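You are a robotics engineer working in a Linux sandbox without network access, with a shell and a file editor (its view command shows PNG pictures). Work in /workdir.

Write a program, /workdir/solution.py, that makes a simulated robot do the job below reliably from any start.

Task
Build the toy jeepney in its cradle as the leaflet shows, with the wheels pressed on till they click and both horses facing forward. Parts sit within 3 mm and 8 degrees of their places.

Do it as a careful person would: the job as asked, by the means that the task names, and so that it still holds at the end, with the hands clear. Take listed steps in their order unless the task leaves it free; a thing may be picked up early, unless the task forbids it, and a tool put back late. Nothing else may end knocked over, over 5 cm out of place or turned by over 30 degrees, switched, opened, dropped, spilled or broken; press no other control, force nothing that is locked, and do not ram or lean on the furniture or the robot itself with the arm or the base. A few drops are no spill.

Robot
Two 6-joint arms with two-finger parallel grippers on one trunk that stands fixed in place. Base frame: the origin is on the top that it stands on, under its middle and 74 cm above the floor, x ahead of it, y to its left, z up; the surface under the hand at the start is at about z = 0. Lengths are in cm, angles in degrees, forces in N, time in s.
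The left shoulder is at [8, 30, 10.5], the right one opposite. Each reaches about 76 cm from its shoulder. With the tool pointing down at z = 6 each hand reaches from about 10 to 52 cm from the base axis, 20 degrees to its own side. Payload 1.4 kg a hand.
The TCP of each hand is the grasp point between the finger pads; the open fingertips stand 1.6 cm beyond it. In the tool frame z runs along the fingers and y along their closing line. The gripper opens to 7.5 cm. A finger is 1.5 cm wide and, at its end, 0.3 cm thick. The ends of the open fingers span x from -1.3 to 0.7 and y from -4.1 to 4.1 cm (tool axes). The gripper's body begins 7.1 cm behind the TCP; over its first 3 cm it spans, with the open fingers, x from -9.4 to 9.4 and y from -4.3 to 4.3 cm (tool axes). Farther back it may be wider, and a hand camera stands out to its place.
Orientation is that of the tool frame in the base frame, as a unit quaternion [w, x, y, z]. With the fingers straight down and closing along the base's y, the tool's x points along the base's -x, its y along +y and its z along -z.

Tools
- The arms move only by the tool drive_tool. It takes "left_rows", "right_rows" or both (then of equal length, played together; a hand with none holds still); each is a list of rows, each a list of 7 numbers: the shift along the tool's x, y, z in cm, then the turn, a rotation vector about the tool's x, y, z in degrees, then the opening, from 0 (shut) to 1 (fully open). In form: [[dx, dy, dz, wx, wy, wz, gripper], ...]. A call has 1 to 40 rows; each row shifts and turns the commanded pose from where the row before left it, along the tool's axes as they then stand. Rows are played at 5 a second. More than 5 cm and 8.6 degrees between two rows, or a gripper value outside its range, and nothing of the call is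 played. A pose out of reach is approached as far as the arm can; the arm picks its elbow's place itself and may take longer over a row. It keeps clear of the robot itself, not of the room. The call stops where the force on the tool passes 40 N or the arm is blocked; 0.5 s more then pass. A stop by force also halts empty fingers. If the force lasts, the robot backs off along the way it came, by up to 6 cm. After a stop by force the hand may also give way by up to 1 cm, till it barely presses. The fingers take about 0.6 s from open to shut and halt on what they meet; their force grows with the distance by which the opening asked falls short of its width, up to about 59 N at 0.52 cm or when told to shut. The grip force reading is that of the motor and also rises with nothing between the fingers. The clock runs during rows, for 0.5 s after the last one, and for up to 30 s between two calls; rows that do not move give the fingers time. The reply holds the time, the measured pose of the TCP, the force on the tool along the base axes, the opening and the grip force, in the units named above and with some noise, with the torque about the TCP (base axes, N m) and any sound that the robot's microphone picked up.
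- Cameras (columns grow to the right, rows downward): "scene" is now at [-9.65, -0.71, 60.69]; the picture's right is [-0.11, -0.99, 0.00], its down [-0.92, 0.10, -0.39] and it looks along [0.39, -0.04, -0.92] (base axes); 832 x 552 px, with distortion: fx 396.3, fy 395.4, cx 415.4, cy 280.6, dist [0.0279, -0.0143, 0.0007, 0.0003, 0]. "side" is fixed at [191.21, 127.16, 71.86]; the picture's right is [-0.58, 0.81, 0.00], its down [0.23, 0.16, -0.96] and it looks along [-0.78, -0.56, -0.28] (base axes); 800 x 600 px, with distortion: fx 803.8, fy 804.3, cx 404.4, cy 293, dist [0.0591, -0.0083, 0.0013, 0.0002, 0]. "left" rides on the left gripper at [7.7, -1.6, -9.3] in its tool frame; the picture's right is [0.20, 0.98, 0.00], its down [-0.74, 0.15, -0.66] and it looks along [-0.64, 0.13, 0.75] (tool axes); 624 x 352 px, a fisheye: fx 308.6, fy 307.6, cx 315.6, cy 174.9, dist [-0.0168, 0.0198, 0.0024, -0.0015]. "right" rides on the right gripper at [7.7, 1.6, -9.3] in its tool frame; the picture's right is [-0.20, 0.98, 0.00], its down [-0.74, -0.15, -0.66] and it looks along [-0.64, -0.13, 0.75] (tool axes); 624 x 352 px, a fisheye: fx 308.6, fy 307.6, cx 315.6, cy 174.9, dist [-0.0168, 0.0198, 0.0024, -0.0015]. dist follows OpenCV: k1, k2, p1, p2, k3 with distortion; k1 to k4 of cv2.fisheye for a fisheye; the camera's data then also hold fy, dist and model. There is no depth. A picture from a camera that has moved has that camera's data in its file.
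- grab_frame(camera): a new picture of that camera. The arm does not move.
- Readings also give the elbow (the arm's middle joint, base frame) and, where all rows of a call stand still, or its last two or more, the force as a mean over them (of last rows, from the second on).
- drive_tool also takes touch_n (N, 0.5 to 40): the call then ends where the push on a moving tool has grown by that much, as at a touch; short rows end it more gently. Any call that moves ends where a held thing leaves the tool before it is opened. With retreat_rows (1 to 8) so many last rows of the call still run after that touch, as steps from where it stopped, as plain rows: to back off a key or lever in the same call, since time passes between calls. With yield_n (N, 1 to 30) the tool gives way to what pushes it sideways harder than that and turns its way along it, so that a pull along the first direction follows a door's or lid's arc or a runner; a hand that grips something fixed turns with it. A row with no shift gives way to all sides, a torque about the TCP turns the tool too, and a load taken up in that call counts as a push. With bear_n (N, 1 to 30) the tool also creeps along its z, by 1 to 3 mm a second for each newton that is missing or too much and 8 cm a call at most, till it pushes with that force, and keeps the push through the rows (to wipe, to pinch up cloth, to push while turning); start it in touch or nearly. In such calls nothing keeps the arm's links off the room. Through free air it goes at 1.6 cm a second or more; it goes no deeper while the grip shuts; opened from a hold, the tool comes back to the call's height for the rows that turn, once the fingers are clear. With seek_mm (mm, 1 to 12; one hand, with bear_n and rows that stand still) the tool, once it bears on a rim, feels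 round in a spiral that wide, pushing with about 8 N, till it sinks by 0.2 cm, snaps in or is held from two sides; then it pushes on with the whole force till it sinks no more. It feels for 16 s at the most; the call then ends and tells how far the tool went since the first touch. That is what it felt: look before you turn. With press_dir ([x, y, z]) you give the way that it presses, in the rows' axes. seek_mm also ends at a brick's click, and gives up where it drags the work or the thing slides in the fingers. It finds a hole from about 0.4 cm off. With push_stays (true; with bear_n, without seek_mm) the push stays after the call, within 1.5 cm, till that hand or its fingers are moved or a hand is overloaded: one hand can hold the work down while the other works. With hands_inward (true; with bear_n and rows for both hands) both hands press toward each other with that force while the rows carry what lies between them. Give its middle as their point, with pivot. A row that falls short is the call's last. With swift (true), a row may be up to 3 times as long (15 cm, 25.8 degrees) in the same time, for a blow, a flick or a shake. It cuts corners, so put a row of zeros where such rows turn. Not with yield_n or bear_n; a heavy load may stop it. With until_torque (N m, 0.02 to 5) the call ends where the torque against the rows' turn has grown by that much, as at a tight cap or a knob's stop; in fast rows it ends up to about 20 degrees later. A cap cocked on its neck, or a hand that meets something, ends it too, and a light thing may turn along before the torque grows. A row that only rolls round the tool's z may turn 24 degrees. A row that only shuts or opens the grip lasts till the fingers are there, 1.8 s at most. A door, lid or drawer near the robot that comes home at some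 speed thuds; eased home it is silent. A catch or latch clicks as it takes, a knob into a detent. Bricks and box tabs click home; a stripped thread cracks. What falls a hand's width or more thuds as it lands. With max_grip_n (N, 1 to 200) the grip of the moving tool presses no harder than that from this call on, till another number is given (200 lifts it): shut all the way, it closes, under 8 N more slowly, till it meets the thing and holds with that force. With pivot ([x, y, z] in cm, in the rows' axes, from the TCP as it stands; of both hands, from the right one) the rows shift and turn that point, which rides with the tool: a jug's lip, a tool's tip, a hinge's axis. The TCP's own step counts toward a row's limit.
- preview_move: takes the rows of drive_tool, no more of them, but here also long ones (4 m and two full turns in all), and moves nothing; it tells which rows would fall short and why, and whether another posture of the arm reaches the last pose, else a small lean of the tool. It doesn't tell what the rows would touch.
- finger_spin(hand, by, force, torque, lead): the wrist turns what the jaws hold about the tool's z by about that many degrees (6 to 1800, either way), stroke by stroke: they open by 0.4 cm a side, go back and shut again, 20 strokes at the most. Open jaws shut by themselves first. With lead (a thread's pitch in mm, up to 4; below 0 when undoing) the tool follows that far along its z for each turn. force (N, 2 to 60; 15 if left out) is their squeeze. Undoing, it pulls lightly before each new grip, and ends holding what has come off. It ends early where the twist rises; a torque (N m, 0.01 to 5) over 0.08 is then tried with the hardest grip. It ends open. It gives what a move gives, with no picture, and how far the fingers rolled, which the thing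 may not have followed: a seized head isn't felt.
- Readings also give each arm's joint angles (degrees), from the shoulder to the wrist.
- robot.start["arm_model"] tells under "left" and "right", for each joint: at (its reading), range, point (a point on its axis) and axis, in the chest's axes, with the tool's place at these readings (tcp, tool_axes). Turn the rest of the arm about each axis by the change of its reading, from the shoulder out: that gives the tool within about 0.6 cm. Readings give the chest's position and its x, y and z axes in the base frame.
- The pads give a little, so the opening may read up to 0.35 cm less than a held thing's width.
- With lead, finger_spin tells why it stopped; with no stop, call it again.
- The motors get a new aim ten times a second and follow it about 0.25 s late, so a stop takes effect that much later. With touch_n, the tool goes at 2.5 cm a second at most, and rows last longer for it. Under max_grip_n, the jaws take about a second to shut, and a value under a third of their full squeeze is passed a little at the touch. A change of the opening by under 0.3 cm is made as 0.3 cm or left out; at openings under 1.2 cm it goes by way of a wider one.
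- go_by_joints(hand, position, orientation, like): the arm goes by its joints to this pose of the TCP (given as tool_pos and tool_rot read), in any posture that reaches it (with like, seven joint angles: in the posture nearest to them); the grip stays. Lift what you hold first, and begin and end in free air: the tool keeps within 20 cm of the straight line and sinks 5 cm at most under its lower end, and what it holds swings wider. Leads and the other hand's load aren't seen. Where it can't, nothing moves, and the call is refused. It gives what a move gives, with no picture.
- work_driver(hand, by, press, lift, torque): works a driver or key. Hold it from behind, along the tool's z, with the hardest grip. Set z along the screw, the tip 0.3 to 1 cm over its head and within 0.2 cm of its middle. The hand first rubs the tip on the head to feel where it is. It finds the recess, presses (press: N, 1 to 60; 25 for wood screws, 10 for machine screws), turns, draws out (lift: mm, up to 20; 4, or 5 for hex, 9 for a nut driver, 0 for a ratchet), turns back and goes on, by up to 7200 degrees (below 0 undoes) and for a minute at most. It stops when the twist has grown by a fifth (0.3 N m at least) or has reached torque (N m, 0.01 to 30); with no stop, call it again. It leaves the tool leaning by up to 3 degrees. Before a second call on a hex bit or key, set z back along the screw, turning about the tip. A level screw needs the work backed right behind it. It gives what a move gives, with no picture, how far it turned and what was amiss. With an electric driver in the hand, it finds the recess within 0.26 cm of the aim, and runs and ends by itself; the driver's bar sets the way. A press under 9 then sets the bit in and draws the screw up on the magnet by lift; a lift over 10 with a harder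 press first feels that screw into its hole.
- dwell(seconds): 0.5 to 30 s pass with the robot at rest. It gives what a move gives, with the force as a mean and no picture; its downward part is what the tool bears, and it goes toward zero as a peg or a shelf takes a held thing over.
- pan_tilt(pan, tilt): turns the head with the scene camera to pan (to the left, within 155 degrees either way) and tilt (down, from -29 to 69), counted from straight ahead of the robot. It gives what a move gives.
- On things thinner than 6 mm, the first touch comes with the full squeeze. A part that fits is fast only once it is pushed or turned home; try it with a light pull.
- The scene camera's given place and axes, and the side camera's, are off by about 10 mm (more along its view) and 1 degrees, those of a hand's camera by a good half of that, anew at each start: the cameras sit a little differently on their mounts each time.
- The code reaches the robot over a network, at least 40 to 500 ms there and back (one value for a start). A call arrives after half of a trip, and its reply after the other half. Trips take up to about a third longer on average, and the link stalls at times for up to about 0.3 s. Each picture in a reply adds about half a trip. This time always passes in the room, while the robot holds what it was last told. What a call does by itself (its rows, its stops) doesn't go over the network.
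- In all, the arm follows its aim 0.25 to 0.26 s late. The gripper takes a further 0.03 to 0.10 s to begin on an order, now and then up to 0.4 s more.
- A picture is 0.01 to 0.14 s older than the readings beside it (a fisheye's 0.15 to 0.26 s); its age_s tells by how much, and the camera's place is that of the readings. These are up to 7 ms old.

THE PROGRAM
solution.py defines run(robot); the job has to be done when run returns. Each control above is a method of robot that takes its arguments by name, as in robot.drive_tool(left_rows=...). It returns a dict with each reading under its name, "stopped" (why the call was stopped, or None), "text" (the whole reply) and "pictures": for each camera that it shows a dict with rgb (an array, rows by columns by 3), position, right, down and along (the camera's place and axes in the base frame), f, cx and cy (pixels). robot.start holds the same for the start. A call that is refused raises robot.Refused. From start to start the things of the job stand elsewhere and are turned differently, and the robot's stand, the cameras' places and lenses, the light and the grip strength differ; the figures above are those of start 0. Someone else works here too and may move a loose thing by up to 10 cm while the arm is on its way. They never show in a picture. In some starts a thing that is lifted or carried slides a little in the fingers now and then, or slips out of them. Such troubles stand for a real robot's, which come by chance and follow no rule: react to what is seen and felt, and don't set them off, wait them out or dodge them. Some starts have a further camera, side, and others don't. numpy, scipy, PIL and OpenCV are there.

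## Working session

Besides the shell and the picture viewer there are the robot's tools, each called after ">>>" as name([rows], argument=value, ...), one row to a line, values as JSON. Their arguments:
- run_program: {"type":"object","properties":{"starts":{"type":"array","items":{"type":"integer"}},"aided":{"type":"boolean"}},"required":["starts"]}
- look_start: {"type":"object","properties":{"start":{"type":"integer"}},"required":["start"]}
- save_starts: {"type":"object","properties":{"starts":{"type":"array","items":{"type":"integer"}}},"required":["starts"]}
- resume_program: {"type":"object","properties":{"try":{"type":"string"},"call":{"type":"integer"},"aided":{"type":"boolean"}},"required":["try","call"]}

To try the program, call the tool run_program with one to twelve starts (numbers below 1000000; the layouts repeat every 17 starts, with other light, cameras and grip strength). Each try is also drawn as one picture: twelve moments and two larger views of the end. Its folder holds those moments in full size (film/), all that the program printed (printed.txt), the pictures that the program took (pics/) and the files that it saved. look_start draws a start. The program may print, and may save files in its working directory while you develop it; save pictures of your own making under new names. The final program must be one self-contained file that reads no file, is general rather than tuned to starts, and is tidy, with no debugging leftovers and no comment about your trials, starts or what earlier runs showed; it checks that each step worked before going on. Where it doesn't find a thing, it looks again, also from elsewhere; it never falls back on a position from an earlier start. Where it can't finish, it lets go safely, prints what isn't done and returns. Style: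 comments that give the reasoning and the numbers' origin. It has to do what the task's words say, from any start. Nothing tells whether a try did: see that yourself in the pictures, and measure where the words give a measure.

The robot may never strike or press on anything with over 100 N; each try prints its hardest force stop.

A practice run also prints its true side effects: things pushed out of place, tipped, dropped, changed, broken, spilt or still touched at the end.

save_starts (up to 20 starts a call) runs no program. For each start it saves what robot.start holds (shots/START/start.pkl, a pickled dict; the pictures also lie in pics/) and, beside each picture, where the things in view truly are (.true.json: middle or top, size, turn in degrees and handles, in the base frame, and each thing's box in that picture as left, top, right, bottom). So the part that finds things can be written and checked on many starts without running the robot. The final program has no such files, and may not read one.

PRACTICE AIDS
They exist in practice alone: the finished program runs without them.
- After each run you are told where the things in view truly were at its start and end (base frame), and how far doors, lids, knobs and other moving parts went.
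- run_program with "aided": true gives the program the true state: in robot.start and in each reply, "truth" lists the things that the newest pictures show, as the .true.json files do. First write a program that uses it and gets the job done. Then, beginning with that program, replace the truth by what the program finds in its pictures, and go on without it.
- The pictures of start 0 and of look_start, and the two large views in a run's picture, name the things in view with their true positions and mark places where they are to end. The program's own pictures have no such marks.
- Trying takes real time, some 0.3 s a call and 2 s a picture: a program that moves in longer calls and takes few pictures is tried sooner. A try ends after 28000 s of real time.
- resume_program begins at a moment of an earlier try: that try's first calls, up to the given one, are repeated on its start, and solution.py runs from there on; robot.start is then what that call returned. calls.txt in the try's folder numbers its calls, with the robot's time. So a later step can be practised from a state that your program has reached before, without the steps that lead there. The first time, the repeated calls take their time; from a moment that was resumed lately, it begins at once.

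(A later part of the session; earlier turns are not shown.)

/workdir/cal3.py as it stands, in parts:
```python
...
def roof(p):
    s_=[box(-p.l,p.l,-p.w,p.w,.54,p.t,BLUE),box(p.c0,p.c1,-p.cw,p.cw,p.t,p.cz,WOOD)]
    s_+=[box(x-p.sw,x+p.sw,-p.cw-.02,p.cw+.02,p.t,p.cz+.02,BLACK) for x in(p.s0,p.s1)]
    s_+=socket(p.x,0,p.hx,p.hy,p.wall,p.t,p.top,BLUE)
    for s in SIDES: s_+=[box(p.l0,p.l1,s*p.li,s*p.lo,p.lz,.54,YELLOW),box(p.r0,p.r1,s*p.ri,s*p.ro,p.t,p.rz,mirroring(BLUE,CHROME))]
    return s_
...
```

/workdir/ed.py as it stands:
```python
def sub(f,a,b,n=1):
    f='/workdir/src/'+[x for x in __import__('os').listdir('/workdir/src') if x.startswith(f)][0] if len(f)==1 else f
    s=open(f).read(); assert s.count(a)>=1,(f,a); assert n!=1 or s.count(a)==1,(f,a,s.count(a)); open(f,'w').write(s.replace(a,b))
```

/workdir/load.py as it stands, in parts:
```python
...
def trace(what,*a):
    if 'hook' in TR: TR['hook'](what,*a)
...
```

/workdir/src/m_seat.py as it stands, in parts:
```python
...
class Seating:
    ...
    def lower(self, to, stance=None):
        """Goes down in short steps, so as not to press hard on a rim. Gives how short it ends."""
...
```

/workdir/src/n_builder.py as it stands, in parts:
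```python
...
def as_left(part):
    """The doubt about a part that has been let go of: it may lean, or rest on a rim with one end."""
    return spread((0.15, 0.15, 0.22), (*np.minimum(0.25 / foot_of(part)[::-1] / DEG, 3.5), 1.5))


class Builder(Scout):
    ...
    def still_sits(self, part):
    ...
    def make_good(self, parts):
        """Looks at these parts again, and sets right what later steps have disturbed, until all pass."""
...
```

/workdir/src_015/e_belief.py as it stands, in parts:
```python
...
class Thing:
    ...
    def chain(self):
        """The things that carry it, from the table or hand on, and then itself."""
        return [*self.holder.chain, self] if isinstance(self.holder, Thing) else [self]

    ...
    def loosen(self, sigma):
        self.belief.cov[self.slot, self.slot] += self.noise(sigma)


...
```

```bash
cd /workdir; cat src/h_arm.py src/f_world.py
```

```text
# ----------------------------------------------------------------------------------------------
# Driving an arm.
# ----------------------------------------------------------------------------------------------
STAND_OFF = 4.5     # cm along the fingers from which a grip is begun, and to which the hand leaves


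class Setback(Exception):
    """A step did not work out; the caller looks again and makes a new plan."""


class Impasse(Setback):
    """There is no plan to be made."""


class Misfit(Setback):
    """A part does not go into its seat."""


def between_poses(A, B, cm, degrees):
    """Poses from A (left out) to B in a straight line, in steps no greater than these."""
    step = untwist(inv(A) @ B)
    count = int(max(np.linalg.norm(step[:3]) / cm, np.linalg.norm(step[3:]) / (degrees * DEG))) + 1
    return [A @ twist(step * (k + 1) / count) for k in range(count)]


class Arm:
    """Rows move the commanded pose, which is not read back: it is reckoned here."""
    GIVE = np.array([0.2, 0.2, 0.2, 3.0, 3.0, 3.0]) * DEG / 100     # how the joints yield, per N cm

    def __init__(self, robot, world, hand):
        self.robot, self.world, self.hand, self.name = robot, world, hand, hand.name
        self.clicks = 0
        self.read(robot.start)
        self.command, self.opening, self.held_width = self.reading, OPEN, 0

    def read(self, reply):
        self.reply, self.reading = reply, quaternion_pose(reply, self.name)
        self.q, self.width = self.hand.links.inverse(self.reading)[0][0], reply[self.name + "_width"]
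        self.clicks += "heard: snap" in reply["text"]
        self.to_present()

    def to_present(self):
        self.hand.stand_at(self.q, self.width)

    @property
    def load(self):
        return next((thing for thing in self.world.things if thing.known and thing.holder is self.hand), None)

    @property
    def force(self):
        return np.array(self.reply[self.name + "_ft_force"])

    @property
    def lead(self):
        """The step from the reading to the command; it makes up for the joints' sag and friction."""
        return untwist(inv(self.reading) @ self.command)

    def in_free_air(self):
        """Here the lead is small. If it seems great, a stop has put the reckoning off."""
        if np.linalg.norm(self.lead / spread(1.5, 3)) > 1:
            self.command = self.reading

    def play(self, poses):
        """One row for each pose (of the readings), and a row at rest. True if it was cut short."""
        path = [self.command]
        for T in [*poses, None]:
            path += between_poses(path[-1], path[-1] if T is None else T, 4.95, 8.5)
        steps = [untwist(inv(A) @ B) for A, B in zip(path, path[1:])]
        rows = [[*map(float, np.r_[step[:3], step[3:] / DEG]), float(self.opening / OPEN)] for step in steps]
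        for k in range(0, len(rows), 40):
            try:
                self.read(self.robot.drive_tool(**{self.name + "_rows": rows[k:k + 40]}))
            except self.robot.Refused as refusal:
                raise Setback(f"a move was refused ({refusal})") from refusal
            stopped = self.reply["stopped"] or "out of reach" in self.reply["text"]
            self.command = self.reading if stopped else path[min(k + 40, len(rows))]
            trace("play", self, rows[k:k + 40], {})
            if self.load and self.width < self.held_width / 2:
                self.load.fall()
                raise Setback("a part slipped out of the fingers")
            if stopped:
                return True
        return False

    def open_to(self, width):
        self.opening = min(width, OPEN)
        self.play([self.command])

    def command_for(self, T, lead):
        q, room = self.hand.posture(T)
        if room < -2 * DEG:
            raise Setback("out of reach")
        return self.hand.links.forward(q)[0][0] @ twist(lead)

    def line_to(self, T, pace, start=None):
        """Commands that lead straight to a true pose at `pace` cm a row, keeping the present lead."""
        return between_poses(self.command if start is None else start, self.command_for(T, self.lead), pace, 4 * pace)

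    def glide(self, T, pace=1.0):
        return self.play(self.line_to(T, pace))

    def stood_off(self, T):
        """The pose drawn back along the fingers, as far as the joints allow."""
        poses = [T @ shift(0, 0, -share * STAND_OFF) for share in (1, 0.75, 0.5)]
        return next((X for X in poses if self.hand.posture(X)[1] > 0.5 * DEG), poses[-1])

    def let_go(self, width):
        """Opens and draws back. A row that only opens lasts till the fingers are open."""
        self.opening = min(width, OPEN)
        self.play([self.command, *self.line_to(self.stood_off(self.hand.pose), 0.8)])

    def miss(self, T):
        """How far (cm) the fingers are from a true pose; a turn counts at 5 cm of lever."""
        step = untwist(inv(self.hand.pose) @ T)
        return np.linalg.norm(step[:3]) + 5 * np.linalg.norm(step[3:])

    def settle(self, T, within=0.08):
        """Friction leaves the arm up to 2 mm short; a second or third go makes that up."""
        for _ in range(3):
            if self.miss(T) > within and self.glide(T):
                raise Setback("the arm was stopped")

    def leading(self, command, force, step=np.zeros(6)):
        """The command, changed so that the pads push harder by `force` (N, base axes) and the tool
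        makes a small `step`. The wrist yields by some 10 degrees under 25 N: it has to lead by that."""
        links, force = self.hand.links, self.reading[:3, :3].T @ force
        by_joint = links.jacobian(self.q)
        lead = np.linalg.solve(by_joint, step) + self.GIVE * (by_joint.T @ np.r_[force, np.cross(PAD, force)])
        return links.forward(links.inverse(command)[0][0] + lead)[0][0]

    def lean(self, newtons, way, unloaded):
        """Pushes with this force along `way`, and brings the tool back to the line and the attitude
        of the reading `unloaded`. One call gets most of the way there."""
        gone = (apply(self.reading, PAD) - apply(unloaded, PAD)) @ way
        more = (newtons + way @ self.force) * way
        goal = self.leading(self.command, more, untwist(inv(self.reading) @ shift(gone * way) @ unloaded))
        return self.play(between_poses(self.command, goal, 0.7, 2.5))

    def relax(self):
        """Takes the command's lead back, so that the tool no longer pushes."""
        self.play(between_poses(self.command, self.reading, 1.6, 5))

    def travel(self, goal, opening=None):
        """Goes to a posture by a free way, the slower the nearer it passes things."""
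        widest = max(self.width, opening or 0)
        space = Space(self.world, self.hand, widest)
        found = space.route(self.q, goal, 1.2) or space.route(self.q, goal, 0.4)
        if found is None:
            raise Setback("no free way")
        q, clear = found
        T = self.hand.links.forward(q)[0]
        lengths = np.linalg.norm(np.diff(T[:, :3, 3], axis=0), axis=1)
        angles = Rotation.from_matrix(T[:-1, :3, :3].transpose(0, 2, 1) @ T[1:, :3, :3]).magnitude()
        pace = np.clip(0.3 + 0.2 * np.minimum(clear[:-1], clear[1:]), 0.3, 1)
        rows = np.r_[0, np.cumsum(np.maximum(lengths / 4.6, angles / (7.8 * DEG)) / pace + 1e-6)]
        marks = np.linspace(0, rows[-1], int(rows[-1]) + 2)[1:]
        self.opening = self.opening if opening is None else min(opening, OPEN)
        if self.play(self.hand.links.forward(np.stack([np.interp(marks, rows, joint) for joint in q.T], 1))[0]):
            raise Setback("the arm was stopped")
        self.in_free_air()

    def shoot(self):
        self.in_free_air()
        reply = self.robot.grab_frame(camera=self.name)
        self.clicks += "heard: snap" in reply["text"]
        return Shot(self.hand, self.q, self.width, View(reply["pictures"][self.name], self.hand.tints))


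# ----------------------------------------------------------------------------------------------
# The world: which things there are, finding them in pictures, and following them.
# ----------------------------------------------------------------------------------------------
Shot = collections.namedtuple("Shot", "hand q width view")

KEY_COLOUR = {"leaflet": PAPER, "chassis": BLACK, "left board": WOOD, "right board": WOOD, "roof": BLUE,
              "bonnet": RED, "bench": GREEN, "sign": CREAM, "wheel": BLACK, "panel": YELLOW, "windscreen": RED,
              "horse": GLINT}
LOOK_ALIKE_TURNED = ("bench", "sign", "panel", "windscreen")     # by half a turn about z
ON_TABLE = spread((2, 2, 0.03), (0.2, 0.2, 12))
MODEL_ERROR = np.diag(spread(0.015, 0.1) ** 2)      # what no number of pictures averages out
SIZE_ERROR = 0.04       # cm; blur swells or shrinks an outline, which passes for a change of distance
NUDGED = [spread((0.25, 0.25, 0.1), (1, 1, 2)), spread((1, 1, 0.3), (3, 3, 10))]
SLID = [spread((0.3, 0.02, 0.3), (0.5, 6, 0.5)), spread((0.8, 0.05, 0.8), (2, 20, 2))]
GOOD_SCORE = 0.35
# Plain shapes fit on scraps of other things, so they have to fit better to count as found.
SCORE_TO_FIND = collections.defaultdict(lambda: 0.42, sign=0.62, bench=0.5, horse=0.5, leaflet=0.55)


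def quaternion_pose(reading, name):
    return pose(Rotation.from_quat(np.roll(reading[name + "_tool_rot"], -1)).as_matrix(), reading[name + "_tool_pos"])


class World:
    def __init__(self, start):
        self.belief, self.things, self.hands, self.fenced_off = Belief(), [], {}, []
        for name in ("left", "right"):
            hand = self.hands[name] = Hand(self.belief, start["arm_model"][name])
            picture = start["pictures"][name]
            axes = Rotation.from_matrix(np.c_[picture["right"], picture["down"], picture["along"]]).as_matrix()
            hand.name, hand.tints = name, []
            View(picture, hand.tints)
            hand.camera = Thing(self.belief, "camera")
            hand.camera.put(hand, inv(quaternion_pose(start, name)) @ pose(axes, picture["position"]), spread(0.5, 0.6))
        self.fixtures = [(POLE, np.eye(4))] + [(FOOT, shift(hand.links.foot)) for hand in self.hands.values()]

    def add(self, kind):
        self.things.append(Thing(self.belief, kind))
        return self.things[-1]

    def bodies(self, without=()):
        return self.fixtures + [(t.shape, t.pose) for t in self.things if t.known and t not in without]

    def obstacles(self, without=()):
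        """A thing that is lost may well be about where it was, so that place is shunned too."""
        things = [t for t in self.things if t.placed and not any(link in without for link in t.chain)]
        return self.fixtures + self.fenced_off + [(t.shape, t.pose) for t in things]

    @contextlib.contextmanager
    def fence(self, bodies):
        """For a while, these count as obstacles too."""
        self.fenced_off = bodies
        try:
            yield
        finally:
            self.fenced_off = []

    def on_table(self, places, margin):
        """The table surely spans the outline round all that stands on it."""
        corners = np.vstack([apply(T, shape.skin) for shape, T in self.bodies()])
        outline = cv2.convexHull(corners[corners[:, 2] < 1.5, :2].astype(np.float32))
        return np.array([cv2.pointPolygonTest(outline, (float(x), float(y)), True) > margin for x, y, _ in places])

    def scene(self, hand, without=()):
        """All that the hand's camera may see, in its frame."""
        to_camera, mount = inv(hand.camera.pose), inv(hand.camera.local)
        own = [(SLIDES, mount)] + [(hand.shape, mount)] * (hand not in without)
        return own + [(shape, to_camera @ T) for shape, T in self.bodies(without)]

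    def match(self, shot, thing, more_doubt=0):
        shot.hand.stand_at(shot.q, shot.width)
        T, rows = self.belief.between(shot.hand.camera, thing)
        cov = self.belief.doubt(rows) + MODEL_ERROR + more_doubt
        sight = (thing.shape.centre - inv(T)[:3, 3]) * SIZE_ERROR / thing.shape.radius
        cov[:3, :3] += np.outer(sight, sight)
        scene = [(thing.shape, T)] + self.scene(shot.hand, [thing])
        match = Match(shot.view, scene, cov)
        match.rows, match.cov, match.scene = rows, cov, scene
        return match

    def track(self, shot, thing, match=None):
        """Corrects the belief by this picture. True if the thing is where it should be, False if
        it is not, None if the picture can't tell."""
        match = match or self.match(shot, thing)
        found = bool(match.score > GOOD_SCORE and match.surprise < 6)
        trace("track", self, shot, thing, match, found)
        if found:
            self.belief.learn(match.rows, match.cov, match.step, match.info)
            return True
        # A board that has been moved still covers most of its old place; its long edges decide.
        if thing in self.hands.values() or not match.length:
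            return None
        gone = match.length > 250 if thing.kind.endswith("board") else presence(shot.view, match.scene) < 0.5
        return False if gone else None

    def follow(self, shot, thing):
        """Tracks a thing that may have been nudged, or may have slid in the fingers. It takes a good
        view to make out that the chassis has moved in its cradle."""
        match = self.match(shot, thing)
        if match.length > 250 * (thing.kind == "chassis") and (match.score < 0.55 or match.surprise > 4):
            sigmas = SLID if isinstance(thing.holder, Hand) else NUDGED
            if thing.kind.endswith(("board", "chassis")):       # they stay level, and the cradle has little play
                sigmas = [sigma * (1, 1, 0, 0, 0, 1) for sigma in sigmas[:1 if thing.kind == "chassis" else 2]]
            other, sigma = max(((self.match(shot, thing, thing.noise(sigma)), sigma) for sigma in sigmas), key=lambda pair: pair[0].amount)
            if other.score > max(0.45, match.score + (0.12 if match.surprise < 4 else -0.02)) and other.amount > 0.9 * match.amount:
                thing.loosen(sigma)
                match = None
        return self.track(shot, thing, match)

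    def clearness(self, shot, thing):
        """The length (px) of the thing's edges that the picture should show."""
        shot.hand.stand_at(shot.q, shot.width)
        scene = [(thing.shape, inv(shot.hand.camera.pose) @ thing.pose)] + self.scene(shot.hand, [thing])
        return Edges(shot.view, scene, 3, most=60).length

    def track_in(self, shots, thing):
        """Tracks a thing through the clearest of these pictures."""
        for shot in sorted(shots, key=lambda shot: -self.clearness(shot, thing))[:4]:
            self.track(shot, thing)

    def read_sign(self, shot, sign):
        """Whether the sign's word can be read; if it stands on its head, the belief is set right."""
        shot.hand.stand_at(shot.q, shot.width)
        upright, inverted = lettering(shot.view, inv(shot.hand.camera.pose) @ sign.pose)
        legible = max(upright, inverted) > 0.62 and abs(upright - inverted) > 0.1
        trace("read", upright, inverted)
        if legible and inverted > upright:
            sign.turn(pose(rot([np.pi, 0, 0]), 2 * sign.shape.centre))
        return legible

    def blobs(self, shot, thing):
        """Patches of the thing's colour that nothing known accounts for: (merit, place on the table)."""
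        hand, view, stride = shot.hand, shot.view, 2
        hand.stand_at(shot.q, shot.width)
        camera, classes = hand.camera.pose, view.classes[0][::stride, ::stride]
        colour = KEY_COLOUR[thing.kind]
        mask = classes[..., colour] > 150
        if colour in (YELLOW, CREAM):
            mask &= classes[..., colour] > classes[..., WOOD]
        pixels = np.c_[columns, rows] * stride
        rays = view.rays(pixels)
        down = -(rays @ camera[2, :3])
        distance = (camera[2, 3] - thing.shape.centre[2]) / np.maximum(down, 1e-3)
        places = apply(camera, rays * distance[:, None])
        keep = np.flatnonzero(view.shows(pixels) & (np.linalg.norm(places[:, :2] - (25, 20), axis=1) < 85))
        expected = cast(self.scene(hand, [thing]), rays[keep])[2]
        taken = keep[(expected != TABLE) & ((expected != WOOD) | (colour in (WOOD, GLINT)))]
        known = np.zeros(mask.shape, np.uint8)      # with a rim, since known things are a little off
        known[rows[taken], columns[taken]] = 1
        keep = keep[cv2.dilate(known, np.ones((3, 3)))[rows[keep], columns[keep]] == 0]
        mask = np.zeros(mask.shape, np.uint8)
        mask[rows[keep], columns[keep]] = 1
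        labels = cv2.connectedComponents(cv2.dilate(mask, np.ones((3, 3))))[1][rows[keep], columns[keep]]
        sides = np.sort(thing.shape.hi.max(0) - thing.shape.lo.min(0))
        for label in np.flatnonzero(np.bincount(labels) > 5):
            i = keep[labels == label]
            share = (distance[i] ** 2).sum() * (stride / view.focal[0]) ** 2 / (sides[1] * sides[2])
            if 0.08 < share < 2.5:
                yield np.sqrt(len(i)) * min(share, 0.8, 0.8 / share), np.median(places[i, :2], axis=0)

    def fit_at(self, shot, thing, shape, place, rests):
        """The best match for a thing that lies near `place` in one of these ways, turned anyhow."""
        shot.hand.stand_at(shot.q, shot.width)
        others, rng, tries = self.scene(shot.hand, [thing]), np.random.default_rng(0), []
        (camera, by_camera), loose = shot.hand.camera.locate(), max(0.8, shape.radius / 5)
        for rest in rests:
            half_turn = thing.kind in LOOK_ALIKE_TURNED and rest[2, 2] > 0.9
            for yaw in np.arange(0, 180 if half_turn else 360, 30) * DEG:
                T = flat(*place, yaw) @ rest
                own = adjoint(pose(T[:3, :3].T))
                cov = own @ np.diag(spread((loose, loose, 0.1), (1, 1, 12)) ** 2) @ own.T
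                cov += self.belief.doubt(adjoint(inv(T) @ camera) @ by_camera)
                step, merit, _ = rough_step(shot.view, [(shape, inv(camera) @ T)] + others, cov, rng)
                tries.append((merit, inv(camera) @ T @ twist(step), cov, rest))
        matches = []
        for _, T, cov, rest in sorted(tries, key=lambda t: -t[0])[:4]:
            match = Match(shot.view, [(shape, T)] + others, cov / 3)
            T = camera @ match.pose @ inv(rest)
            eye, middle = camera[:3, 3], camera[:3] @ match.pose @ [*shape.centre, 1]
            middle = eye + (middle - eye) * (eye[2] - apply(rest, shape.centre)[2]) / (eye[2] - middle[2])
            match.shot, match.lying = shot, flat(*middle[:2], yaw_of(T)) @ rest
            matches.append(match)
        return max(matches, key=lambda match: match.evidence)

    def find(self, thing, shots, rests, shape=None, where=None):
        """Searches the pictures for a thing that lies on the table, at places that `where` allows.
        Gives the score of the find, or 0."""
        thing.lost = True
        blobs = [(merit, k, place) for k, shot in enumerate(shots) for merit, place in self.blobs(shot, thing)
                 if where is None or where(place)]
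        matches = []
        for _, k, place in sorted(blobs, key=lambda blob: -blob[0])[:8]:
            matches.append(self.fit_at(shots[k], thing, shape or thing.shape, place, rests))
            trace("fit", self, shots[k], thing, matches[-1], place)
            if sum(match.score > 0.5 for match in matches) > 1:
                break
        matches = [match for match in matches if match.score > SCORE_TO_FIND[thing.kind] and match.evidence > 1]
        best = max(matches, key=lambda match: match.evidence, default=None)
        if best is None:
            return 0
        thing.put(None, best.lying, ON_TABLE)
        best.shot.hand.stand_at(best.shot.q, best.shot.width)
        T, rows = self.belief.between(best.shot.hand.camera, thing)
        cov, info = self.belief.doubt(rows) + MODEL_ERROR, best.info / 4
        step = np.linalg.solve(np.linalg.inv(cov) + info, info @ untwist(inv(T) @ best.pose))
        self.belief.learn(rows, cov, step, info)
        return best.score
```

```bash
cd /workdir; cat > /tmp/e1.py <<'EOF'
from ed import sub
sub('n', '''        off_place = np.linalg.norm(aside / (0.14, 0.19)) if part is self.roof else np.abs(aside).max() / 0.27
''', '''        off_place = np.linalg.norm(aside) / 0.21 if part is self.roof and part not in self.built else np.abs(aside).max() / 0.27
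''')
sub('n', '''        and it carries the sign, so it has to be nearer."""''', '''        and it carries the sign, so it has to be laid nearer."""''')
sub('n', '''        """Looks at these parts again, and sets right what later steps have disturbed, until all pass."""
        for _ in range(8):
            for part in self.built.intersection(parts):     # lest they mislead as landmarks
                part.loosen(as_left(part))
            wrong = next((part for part in parts if not self.still_sits(part)), None)
''', '''        """Looks at these parts again, and sets right what later steps have disturbed, until all pass.
        The roof hides too much of the walls to judge them; but if it lies right, they stand right."""
        for _ in range(8):
            shown = [part for part in parts if part.kind not in WALLS or self.roof.holder is not self.chassis]
            for part in self.built.intersection(shown):     # lest they mislead as landmarks
                part.loosen(as_left(part))
            wrong = next((part for part in shown if not self.still_sits(part)), None)
''')
sub('n', '''        covers = [thing for thing in (self.sign, self.roof) if part.kind in ("panel", "windscreen")
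                  and self.chassis in thing.chain[:-1]]''', '''        covers = [thing for thing in (self.sign, self.roof) if part.kind in WALLS and self.chassis in thing.chain[:-1]]''')
sub('n', '''BOARD_SLIDE = 3.5 ''', '''WALLS = ("windscreen", "panel")     # what the roof lies on
BOARD_SLIDE = 3.5 ''')
sub('n', '''        # All but wheels and benches stand loosely where the hand has gone on working. The roof is
        # checked first: if it is set right, the walls under it mostly are too.
        trace("step", builder, 14)
        builder.make_good(sorted(parts[6:], key=lambda part: part is not builder.roof))
''', '''        # All but wheels and benches stand loosely where the hand has gone on working.
        trace("step", builder, 14)
        builder.make_good(parts[6:])
''')
sub('m', '''        if self.lower(-0.05, np.eye(4)) > np.clip(rim - 0.45, 0.22, 0.45):''', '''        if self.lower(-0.05, np.eye(4)) > np.clip(max(rim - 0.45, self.depth - 0.42), 0.22, 0.45):''')
EOF
python /tmp/e1.py; cat ev.sh seg.sh lk.sh; bash ev.sh 015_start101 | cut -c1-260 | head -70
```

```text
grep -E "MOVE|SETBACK|CHECKP|   drag|NOWAY|stopped in|END|Error|WRONG|m    board |   early" $(ls -d runs/*$1)/log.txt | sed -E 's/ +/ /g; s/grip (-?[0-9.]+ ){3}\|/g/; s/CHECKPOINT/CK/; s/ call.*//; s/ [0-9.]+ [0-9.]+m / /; s/ g [-0-9. ]*skew/ sk/; s/ sk -?0 -?0 -?0//; s/MOVE //; s/SETBACK/!/; s/ cost//; s/ left / L /; s/ right / R /; s/ to / >/' | awk '/^CK/{printf "[%s]",$2; next}{printf "%s;", substr($0,1,90)}END{print ""}'
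# seg.sh RUN from to : condensed log
awk -v a=$2 -v b=$3 '$1+0>=a && $1+0<=b' $(ls -d runs/*$1)/log.txt | grep -v -E "   fit|corners" | sed -E 's/ +/ /g; s/ [0-9.]+ [0-9.]+m / /; s/in hand.*//; s/stops so far.*//; s/ w [0-9.]+//; s/look (.*)\|\|/look/' | cut -c1-${4:-130}
# lk.sh RUN from to [width]: looks, LEFT, corners only
awk -v a=$2 -v b=$3 '$1+0>=a && $1+0<=b' $(ls -d runs/*$1)/log.txt | grep -E "look|LEFT|corners|WRONG|MOVE|SETB" | sed -E 's/ +/ /g; s/ [0-9.]+ [0-9.]+m / /; s/hand [0-9./]+, //; s/(left|right) board/brd/g; s/(wheel|bench|brd) [0-9./]+,? ?//g; s/windscreen/ws/g; s/chassis/ch/g' | cut -c1-${4:-210}
[0] 35 wheel L 0.6 >chassis;[1] 56 wheel L 4.6 >chassis;[2] 95 wheel L 0.5 >chassis;[3] 117 wheel L 1.1 >chassis;[4] 136 bench L 6.2 sk -16 0 3 >chassis; 144 ! the bench sits in the fingers otherwise than planned; 144 bench L 6.3 sk -179 -0 16 >table; 154 benc
```

```bash
cd /workdir; cat src/i_grips.py src/j_planner.py
```

```text
# ----------------------------------------------------------------------------------------------
# Grips. A grip is the tool's pose in a part's frame. Grips that differ only by a turn under
# which the part looks the same form a family: any member may take it and any other set it down.
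# ----------------------------------------------------------------------------------------------
def off_centre(spot, axis, offsets, cost):
    """Spots to either side, for a part that lies flat: the tips then stay above the table. They
    stand 0.7 cm beyond the spot, and 1 cm at a slant."""
    return [(np.add(spot, side * by * np.eye(3)[axis]), cost + by) for side in SIDES for by in offsets]


# Per kind: closing axis, width there, and pairs of (where the pads go, extra cost).
FACES = {
    "wheel": [(0, 4.36, [((0, 0.15, 0), 0), *off_centre((0, 0, 0), 1, [0.5], 0.5)])],
    "bench": [(1, 1.5, [((0, 0, 1.8), 0), ((-2.2, 0, 1.8), 0.5), ((-4.2, 0, 1.8), 1.5), ((-3.5, 0, 0.9), 2)])],
    "bonnet": [(1, 5.46, [((0, 0, 2.2), 0), ((-2, 0, 2.3), 0.7), ((2, 0, 2.3), 0.7)])],
    "roof": [(1, 3.86, [((1.3, 0, 2.15), 0), ((-1.2, 0, 2.15), 0.3)])],
    "panel": [(1, 0.66, [((x, 0, 5.0), (x / 5) ** 2) for x in (0, -3.6, 3.6, -6.6, 6.6)])],
    "windscreen": [(0, 0.66, [((0, y, 5.0), abs(y) / 4) for y in (0, -2.3, 2.3)]), (1, 6.06, [((0, 0, 4.6), 0.8)])],
    "sign": [(0, 0.66, [((0, 0, 1.7), 0)]), (1, 5.12, [((0, 0, 1.7), 0.8)])],
    "horse": [(1, 0.58, [((-0.05, 0, 1.95), 0), ((-0.9, 0, 2.6), 1.0), ((0.7, 0, 2.2), 1.2)])],
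}
# More of them for a part that has tumbled.
EDGES = {
    "bench": [(2, 2.12, off_centre((-3.5, 0, 1.06), 1, [0.35], 2) + off_centre((0, 0, 1.06), 1, [0.35], 1.5))],
    "panel": [(2, 6.17, off_centre((-4.5, 0, 3.08), 1, [0.55, 0.8], 2.5) + off_centre((4.5, 0, 3.08), 1, [0.55, 0.8], 2.5))],
    "windscreen": [(1, 6.06, off_centre((0, 0, 3.2), 0, [0.55, 0.8], 2.5))],
    "sign": [(1, 5.12, off_centre((0, 0, 1.7), 0, [0.55, 0.8], 2.5))],
    "horse": [(0, 2.47, off_centre((0.18, 0, 1.7), 1, [0.55, 0.8], 4))],
}
SPARE_TO_TAKE, SPARE_TO_LEAVE = 1.2, 0.7    # cm that the fingers open beyond the part's width
LIFT = 1.5 * UP     # frees a part from any slot or peg, with 0.7 cm to spare

# A place for a part: its pose in a holder's frame (None: the table), the shift that frees it,
# and the turn with which the part is held there before it is let go of.
Seat = collections.namedtuple("Seat", "holder local way_out slant", defaults=[np.eye(4)])


def seat_pose(seat):
    return (seat.local if seat.holder is None else seat.holder.pose @ seat.local) @ seat.slant


def way_out_of(seat):
    return seat.way_out if seat.holder is None else seat.holder.pose[:3, :3] @ seat.way_out


def same_looking_turns(kind):
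    if kind == "wheel":
        return np.array([pose(rot([0, a, 0])) for a in np.arange(0, 360, 15) * DEG])
    return np.array([np.eye(4)] + [flat(0, 0, np.pi)] * (kind in ("bench", "sign")))


@functools.lru_cache(maxsize=None)
def grips_on(kind, tumbled):
    """Rows of (pose, width, extra cost), for every tilt at which the hand keeps clear of the part."""
    rows = []
    for (axis, width, spots), sign in itertools.product(FACES[kind] + EDGES.get(kind, []) * tumbled, SIDES):
        closing, fingers = sign * np.eye(3)[axis], np.eye(3)[axis - 1]
        balls = hand_balls(round(min(width + 0.6, OPEN), 1), 0)
        for (spot, cost), tilt in itertools.product(spots, np.arange(0, 360, 10) * DEG):
            T = pose(np.c_[np.cross(closing, fingers), closing, fingers] @ rot([0, tilt, 0]), spot) @ shift(-PAD)
            if (SHAPES[kind].distance(apply(T, balls[:, :3])) > balls[:, 3] - 0.05).all():
                rows.append((T, width, cost))
    return rows


class Grips:
    """All grips on a part, family after family; if it is in a hand, that grip comes first."""

    def __init__(self, part):
        rows = [(inv(part.local), part.holder.width, 0)] if isinstance(part.holder, Hand) else []
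        poses, widths, costs = map(np.array, zip(*rows, *grips_on(part.kind, part.tumbled)))
        turns = same_looking_turns(part.kind)
        self.size, self.pose = len(turns), (turns @ poses[:, None]).reshape(-1, 4, 4)
        self.width, self.cost = np.repeat(widths, self.size), np.repeat(costs, self.size)

    def keep_clear_of(self, riders):
        """Makes those grips dear at which the hand would touch what stands on the part."""
        for rider, k in itertools.product(riders, range(len(self.pose))):
            balls = hand_balls(round(min(self.width[k] + SPARE_TO_TAKE, OPEN), 1), 0)
            self.cost[k] += 20 * (gaps(apply(self.pose[k], balls[:, :3]), balls[:, 3], [(rider.shape, rider.local)]).min() < 0.3)

    def best_in_family(self, costs):
        """For each grip (last axis), the least cost among the members of its family."""
        return np.repeat(costs.reshape(*costs.shape[:-1], -1, self.size).min(-1), self.size, axis=-1)


def skewed(X, lean, turn, below):
    """For tool poses X, the step that leans the closing line and turns it about the upright, about
    points that lie `below` the pads."""
    up, steps = X[:, 2, :3], np.tile(np.eye(4), (len(X), 1, 1))
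    leaned, pivot = Rotation.from_rotvec(lean * DEG * np.cross(up, (0, 1, 0))), PAD - below[:, None] * up
    turned = Rotation.from_rotvec(turn * DEG * up) * leaned
    steps[:, :3, :3], steps[:, :3, 3] = turned.as_matrix(), pivot - turned.apply(pivot)
    return steps


def straddles(shape, T, opening):
    """Whether the open fingers can come to the pose T, in a part's frame, without touching it."""
    balls = hand_balls(round(opening, 1), 0)
    balls = np.vstack([balls[balls[:, 2] > -5] - (0, 0, back, 0) for back in (0, 1.5)])
    return (shape.distance(apply(T, balls[:, :3])) - balls[:, 3]).min() > 0.2


def pose_costs(space, X, openings, way_out, slack=0):
    """The cost (inf: impossible) of working at tool poses X: the hand has to come and go along its
    fingers at that opening, and to make the shift `way_out`. Upright and roomy is cheap.
    With `slack` at 1, the margins that the joints' limits and the hand's balls have are given up."""
    cost, openings = np.full(len(X), np.inf), np.minimum(np.broadcast_to(openings, len(X)), OPEN)
    hand, possible = space.hand, X[:, 2, 2] < -0.3
    for space.width in np.unique(openings[possible]):
        i = np.flatnonzero(possible & (openings == space.width))
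        clear, room = np.full(len(X), FAR), np.full(len(X), np.inf)
        for back, out in ((0, 0), (STAND_OFF / 2, 0), (0, 1), (STAND_OFF, 0)):
            q, to_limits = hand.postures(shift(out * way_out) @ X[i] @ shift(0, 0, -back))
            room[i] = np.minimum(room[i], to_limits)
            if back < STAND_OFF:        # at a pinch, half the stand-off will do
                i, q = (array[to_limits > (1 - 1.5 * slack) * DEG] for array in (i, q))
            if len(i):
                clear[i] = np.minimum(clear[i], space.clearance(q))
            i = i[clear[i] > -0.15 * slack]
        cost[i] = 2 * (np.arccos(np.clip(-X[i, 2, 2], -1, 1)) ** 2 + ramp(room[i], 12 * DEG, 0) ** 2 +
                       ramp(clear[i], 0.6, 0) ** 2)
    return cost


# ----------------------------------------------------------------------------------------------
# Planning the next move of a part: straight to its seat, or by way of one or two stops, where
# it gets another grip or another hand. Costs are in about the risk of a tilt of 40 degrees.
# ----------------------------------------------------------------------------------------------
Move = collections.namedtuple("Move", "cost part hand grip width skew opening seat")

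# Beyond the reach of a square grip, the fingers may close askew: the part then leans over and turns
# on the spot (degrees) into line with the pads. A slot lets it lean, but its board would turn too.
SKEWS = sorted((abs(lean) / 4 + abs(turn) / 8, lean, turn)
               for lean in (0, -8, 8, -16, 16) for turn in (0, -5, 5, -10, 10, -20, 20, -30, 30, -45, 45))
TURN_IN_SLOT, STOP_COST = 10, 5
SIGHT = np.array([-0.6, 0, 0.8])        # from the hand's camera to the pads, in the tool frame
# The cost of standing a part upright on the table, where it may tip over.
TOP_HEAVY = {"wheel": 4, "panel": 4, "windscreen": 4, "horse": 3}


class Planner:
    def __init__(self, world, part, without=(), keep_off=(), failed=()):
        """`without` are things taken to be gone; stops are to be far from the places `keep_off`;
        grips and stops like those of the `failed` moves are dearer."""
        self.world, self.part, self.without, self.keep_off = world, part, [part, *without], keep_off
        self.grips, self.hands = Grips(part), list(world.hands.values())
        self.spaces = [Space(world, hand, OPEN, self.without, other_parked=True) for hand in self.hands]
        self.grips.keep_clear_of([thing for thing in world.things if thing.known and thing.holder is part])
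        self.take, self.skew, self.opening = map(np.array, zip(*map(self.takes, self.spaces)))
        self.shunned, self.failed = np.zeros(self.take.shape), [move for move in failed if move.part is part]
        for move in self.failed:
            unlike = np.linalg.norm((self.grips.pose - move.grip) * (3, 3, 3, 1), axis=(1, 2))
            self.shunned[self.hands.index(move.hand)] += 3 * ramp(unlike, 3, 1)
        self.take = self.take + self.shunned * (not isinstance(part.holder, Hand))

    def costs(self, space, T, spare=SPARE_TO_TAKE, way_out=LIFT):
        return pose_costs(space, T @ self.grips.pose, self.grips.width + spare, way_out)

    def takes(self, space):
        """For each grip, the cost of taking the part where it is, and the skew and opening for that."""
        grips, part = self.grips, self.part
        cost, skews, openings = np.full(len(grips.cost), np.inf), grips.pose.copy(), grips.width.copy()
        if isinstance(part.holder, Hand):
            cost[0] = 0 if part.holder is space.hand else np.inf
            return cost, skews, openings
        X = part.pose @ grips.pose
        # In a slot, the part has to lean about its foot, or it would push the board along.
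        lever = (X[:, 2] @ np.r_[PAD, 1] - part.pose[2, 3] - 0.4) * (part.holder is not None)
        for extra, lean, turn in SKEWS[:1] if part.kind == "wheel" else SKEWS:
            if part.holder is not None:
                extra += abs(turn) / 3 if abs(turn) <= TURN_IN_SLOT else np.inf
            # What costs much more than the best take can't win, not even if it spares a stop.
            i = np.flatnonzero((np.minimum(cost, cost.min() + STOP_COST + 3) > extra + grips.cost) & (X[:, 2, 2] < -0.3))
            if len(i):
                skew = skewed(X[i], lean, turn, lever[i])
                spare = SPARE_TO_TAKE + np.hypot(lean, turn) / 14 + np.round(2 * lever[i] * np.sin(abs(lean) * DEG), 1)
                opening = np.minimum(grips.width[i] + spare, OPEN)
                new = extra + grips.cost[i] + pose_costs(space, X[i] @ skew, opening, LIFT)
                for k in np.flatnonzero(new < cost[i]):
                    if not extra or straddles(part.shape, grips.pose[i[k]] @ skew[k], opening[k]):
                        cost[i[k]], skews[i[k]], openings[i[k]] = new[k], skew[k], opening[k]
        return cost, skews, openings

    def leaves(self, seat):
        """For each hand and grip, the cost of setting the part into the seat."""
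        strays = [(thing.shape, thing.pose) for thing in self.world.things
                  if thing.known and thing.holder is None and thing not in self.without and thing.kind in FACES]
        swept = np.vstack([apply(shift(out * way_out_of(seat)) @ seat_pose(seat), self.part.shape.skin) for out in (0, 0.7, 1.4)])
        if gaps(swept, np.zeros(len(swept)), strays).min() < 0.6:
            return np.full(self.take.shape, np.inf)
        return self.grips.best_in_family(self.poor_view(seat) + np.array([
            self.costs(space, seat_pose(seat), SPARE_TO_LEAVE, way_out_of(seat)) for space in self.spaces]))

    def poor_view(self, seat):
        """A camera that looks level can't tell how far the part is from a slot or a peg below it.
        That is worst for a bench, which has to meet two pegs at once."""
        sight = (seat_pose(seat) @ self.grips.pose)[:, 2, :3] @ SIGHT
        weight = 0 if seat.holder is None else {"wheel": 0, "bench": 10}.get(self.part.kind, 5)
        return weight * ramp(-sight, 0.5, 0.1)

    def best(self, total, seat):
        h, k = np.unravel_index(total.argmin(), total.shape)
        return Move(total[h, k], self.part, self.hands[h], self.grips.pose[k], self.grips.width[k],
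                    self.skew[h, k], self.opening[h, k], seat)

    def next_move(self, seat):
        """Close to the arm's foot, the camera may find room only if the horse goes in at a slant.
        It then rights itself; it would stay leaning beyond 12 degrees."""
        if self.part.kind == "horse" and np.isinf(self.leaves(seat).min()):
            slants = [pose(rot([lean * DEG, 0, turn * DEG])) for lean in (-8, 8) for turn in (0, -4, 4)]
            seat = min((seat._replace(slant=slant) for slant in slants), key=lambda seat: self.leaves(seat).min())
        leave = self.leaves(seat) + self.shunned
        direct = self.best(self.take + leave, seat)
        if direct.cost < STOP_COST + 2 or np.isinf(leave.min()):
            return direct
        return min(direct, self.to_stop(leave), key=lambda move: move.cost)

    def to_stop(self, leave=0):
        """The best move to a stop, if it costs `leave` to finish with each hand and grip."""
        move = self.best(self.take + np.inf, None)
        for crowded in (False, True):
            if np.isinf(move.cost) and np.isfinite(self.take.min()):
                move = self.to_one_of(self.slot_stops() + self.table_stops(crowded), leave)
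        return move

    def to_one_of(self, stops, leave):
        """Stops on the table are first rated as if it were bare, and in full only once they seem best."""
        if not stops:
            return self.best(self.take + np.inf, None)
        stops, extra = [stop for stop, _ in stops], STOP_COST + np.array([cost for _, cost in stops], float)
        for move in self.failed:
            extra += [2 * (np.linalg.norm((seat_pose(stop) - seat_pose(move.seat))[:3, 3]) < 2) for stop in stops]
        bare = [Space(self.world, hand, OPEN, self.world.things, other_parked=True) for hand in self.hands]

        def rate(stop, spaces):
            return [self.costs(space, seat_pose(stop)) for space in spaces]
        exact = np.array([stop.holder is not None for stop in stops])
        work = np.array([rate(stop, self.spaces if full else bare) for stop, full in zip(stops, exact)], np.float32)
        unseen = np.array([[self.poor_view(stop)] for stop in stops], np.float32)
        while True:
            down, up = self.grips.best_in_family(work + unseen), work + self.grips.cost
            last = extra + (up + leave).min((1, 2))
            onward = np.minimum(last, extra + (up + (down + last[:, None, None]).min(0)).min((1, 2)))
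            total = self.take + down + onward[:, None, None]
            k = total.min((1, 2)).argmin()
            if exact[k] or np.isinf(total[k].min()):
                return self.best(total[k], stops[k])
            work[k], exact[k] = rate(stops[k], self.spaces), True

    def wanted_free(self, place):
        return any(np.linalg.norm(place[:2] - spot[:2]) < 10 + self.part.shape.radius for spot in self.keep_off)

    def slot_stops(self):
        """Empty slots in the boards, either way round. All are as wide, so a panel also stands on end
        in a windscreen's, and a horse stands in any."""
        kind, stops = self.part.kind, []
        for board in (thing for thing in self.world.things if thing.known and thing.kind.endswith("board")):
            others = [(thing.shape, thing.pose) for thing in self.world.things
                      if thing.known and thing not in (board, self.part)]
            for slot_kind, T, _ in board_slots(1 if board.kind == "left board" else -1):
                ways = [np.eye(4)] * (slot_kind == kind)
                if (slot_kind, kind) == ("windscreen", "panel"):
                    ways = [flat(0, 0, np.pi / 2) @ resting(kind, (0, turn, 0)) for turn in (-90, 90)]
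                if kind == "horse" and slot_kind in ("windscreen", "sign", "panel"):
                    ways = [flat(0, 0, np.pi / 2 * (slot_kind != "panel"))]
                place = apply(board.pose @ T, [(0, 0, 0.5)])
                if gaps(place, np.zeros(1), others)[0] > 0.8 and not self.wanted_free(place[0]):
                    stops += [(Seat(board, T @ flat(0, 0, yaw) @ way, LIFT), 1) for way in ways for yaw in (0, np.pi)]
        return stops

    def stances(self):
        """The ways of leaving the part on the table, with their costs. One that has tumbled may have
        to be turned over by stages; and at a pinch it is let go of just as it hangs, from close above."""
        part = self.part
        turns = [((0, 0, 0), TOP_HEAVY.get(part.kind, 0))] + [((0, 90, 0), 3)] * (part.kind == "bench")
        if part.kind == "wheel" or part.tumbled:
            turns += [(turn, 1) for turn in TUMBLED.get(part.kind, ())]
        stances = [(resting(part.kind, turn), cost) for turn, cost in turns]
        if isinstance(part.holder, Hand):
            hanging = rotvec(rot([0, np.pi, 0]) @ part.local[:3, :3]) / DEG
            stances.append((shift(0.6 * UP) @ resting(part.kind, hanging), 15))
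        return stances

    def table_stops(self, crowded):
        """Poses on bare table, in the best spots for each hand and for both together. On a crowded
        table more spots are tried, and with less room round them."""
        world, bodies, kind = self.world, self.world.bodies([self.part]), self.part.kind
        spots = np.array([(x, y, 1.0) for x in np.arange(-30, 70, 2) for y in np.arange(-50, 100, 2)])
        spots = spots[world.on_table(spots, 3) & (gaps(spots, np.zeros(len(spots)), bodies) > 2.5)]
        spots = spots[[not self.wanted_free(spot) for spot in spots]]
        elbow_room = cKDTree(np.vstack([apply(T, shape.skin) for shape, T in bodies])).query(spots)[0]
        # A hand works best 25 to 42 cm from its foot, and in front of the head's pole.
        awkward = np.array([np.maximum(np.abs(np.linalg.norm(spots - hand.links.foot, axis=1) - 33.5) - 8.5, 0)
                            for hand in self.hands]) + np.maximum(5 - spots[:, 0], 0)
        chosen = []
        for weights, count in (((0.5, 0), 5), ((0.5, 0.5), 16 if crowded else 3)):
            merit = np.minimum(elbow_room, 12) - weights @ awkward
            for _ in range(min(count, len(spots))):
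                chosen.append(merit.argmax())
                merit[np.linalg.norm(spots - spots[chosen[-1]], axis=1) < 5] -= 3
        skin, yaws = self.part.shape.skin[::3], np.arange(0, 360, 24) * DEG

        def comes_down_freely(T):
            swept = np.vstack([apply(T, skin) + up * UP for up in (0, 3.5)])
            return gaps(swept, np.zeros(len(swept)), bodies).min() > (1 if crowded else 2)
        poses = [(flat(*spots[k, :2], yaw) @ stance, cost) for k in set(chosen) for stance, cost in self.stances()
                 for yaw in (yaws[:1] if kind == "wheel" and abs(stance[2, 1]) > 0.99 else yaws)]
        return [(Seat(None, T, LIFT), cost) for T, cost in poses if comes_down_freely(T)]


# ----------------------------------------------------------------------------------------------
# A part beyond the reach of any grip is drawn nearer. With the hand rolled on its side and nearly
# level, the shut fingers reach 7 cm farther than a grip does. On a flat top they would only slide,
# as they rub no harder than the table: their sloping underside has to lie on a far edge.
# ----------------------------------------------------------------------------------------------
CELL, CELLS = 0.2, 45       # height maps: cm a cell, and cells to either side of the part's middle
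GRID = np.stack(np.meshgrid(*[np.arange(-CELLS, CELLS + 1) * CELL] * 2, 0, indexing="ij"), -1)[:, :, 0]


def height_map(shape, T):
    rays = unit(GRID.reshape(-1, 3) - 1000 * UP)
    depth = shape.cast(apply(inv(T), 1000 * UP), rays @ T[:3, :3])[0]
    return np.maximum(1000 + depth * rays[:, 2], 0).reshape(GRID.shape[:2])


def resting_heights(heights, R):
    """Over each cell: the height of the tool point at which the shut fingers, turned by R, touch
    the part, and where (x, y) they touch it."""
    ring = np.concatenate([np.linspace(a, b, 25) for a, b in itertools.pairwise([(0, -1), (0, 1), (1, 1), (1, -1), (0, -1)])])
    points = np.vstack([np.c_[0.54 + (back - 0.54) * ring[:, 0], outer * ring[:, 1], np.full(len(ring), z)] @ R.T
                        for z in np.arange(1.6, -3, -0.08) for back, _, outer in [finger_section(z)]])
    points = points[np.argsort(points[:, 2])]
    cells, lowest = np.unique(np.rint(points[:, :2] / CELL).astype(int), axis=0, return_index=True)
    padded, n = np.pad(heights, CELLS), len(heights)
    touching = np.array([padded[i:i + n, j:j + n] - z for (i, j), z in zip(cells + CELLS, points[lowest, 2])], np.float32)
    return touching.max(0), GRID[..., :2] + cells[touching.argmax(0)] * CELL


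def chance_of_holding(resting_at, contact, way):
    """For each cell, the chance that the part follows a pull along `way`. The fingers should rise
    squarely along the pull, also if they come down 0.4 cm off, should have no drop beside them, and
    should pull in line with the part's middle. The weights come from a friction model of the parts."""
    slope = np.stack(np.gradient(cv2.blur(resting_at, (3, 3)), CELL), -1)
    rise = slope @ way
    square = rise / (np.linalg.norm(slope, axis=2) + 1e-6)
    merit = (1.3 * square + minimum_filter(square, 5).clip(0, 1) + 3 * minimum_filter(rise, 5).clip(0, 0.25)
             - 1.4 * np.minimum(resting_at - minimum_filter(resting_at, 5), 1)
             - 0.45 * np.abs(contact @ (way[1], -way[0])) - 0.3 * np.maximum(contact @ way, 0))
    return ((minimum_filter(rise, 3) > 0.12) & (minimum_filter(square, 3) > 0.4)) / (1 + np.exp(0.2 - merit))


def plan_drag(world, hand, part, tried):
    """How many cm nearer the part is likely to come, the tool's pose in the part's frame, and the
    shift to make. It shuns the spots (part's frame) that have been `tried`."""
    middle = apply(part.pose, part.shape.centre)
    frame = flat(*middle[:2], np.arctan2(*(middle - hand.links.foot)[1::-1]))     # x points away from the arm
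    heights, skin = height_map(part.shape, inv(frame) @ part.pose), apply(part.pose, part.shape.skin)
    pulls = []
    for turn in np.arange(-60, 61, 15) * DEG:
        way = -np.array([np.cos(turn), np.sin(turn), 0])
        free = [gaps(skin + cm * frame[:3, :3] @ way, np.zeros(len(skin)), world.obstacles([part])).min() > 0.8
                for cm in range(2, 10)]
        length = 1 + np.argmin([*free, False])
        pulls += [length * way] * int(length > 2)
    fresh = np.ones(heights.shape)
    for spot in tried:
        fresh *= 1 - 0.4 * ramp(np.linalg.norm((GRID - apply(inv(frame) @ part.pose, spot))[..., :2], axis=2), 2.5, 1)
    options = []
    for tilt, roll in itertools.product(range(50, 76, 5), (-105, -90, -75, -60, -30, 0, 30, 60, 75, 90, 105)):
        R = hand.links.forward([0, 0, np.pi / 2, (90 - tilt) * DEG, 0, roll * DEG])[0][0, :3, :3]
        resting_at, contact = resting_heights(heights, R)
        for pull in pulls:
            gain = -pull[0] * chance_of_holding(resting_at, contact, unit(pull[:2])) * fresh
            i, j = np.nonzero(gain > 0.5)
            X = np.tile(pose(R), (len(i), 1, 1))
            X[:, :3, 3] = np.c_[GRID[i, j, :2], resting_at[i, j]]
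            room = hand.postures(shift(1.5 * UP) @ frame @ X)[1]
            gain = gain[i, j] * (1 - 0.25 * ramp(room, 8 * DEG, 0)) * (room > 2 * DEG)
            options += [(gain[k], frame @ X[k], frame[:3, :3] @ pull) for k in np.argsort(-gain)[:6:2] if gain[k]]
    space, balls = Space(world, hand, 0, [part], other_parked=True), hand_balls(0, 0)
    for gain, X, pull in sorted(options, key=lambda option: -option[0]):
        q, room = hand.postures(np.array([shift(share * pull) @ X for share in np.linspace(0, 1, 6)]))
        lies_on_it = gaps(apply(shift(0.3 * UP) @ X, balls[:, :3]), balls[:, 3], [(part.shape, part.pose)]).min() < 0
        if room.min() > 1 * DEG and space.clearance(q).min() > 0.45 and not lies_on_it:
            return gain, inv(part.pose) @ X, pull
    return 0, None, None
```

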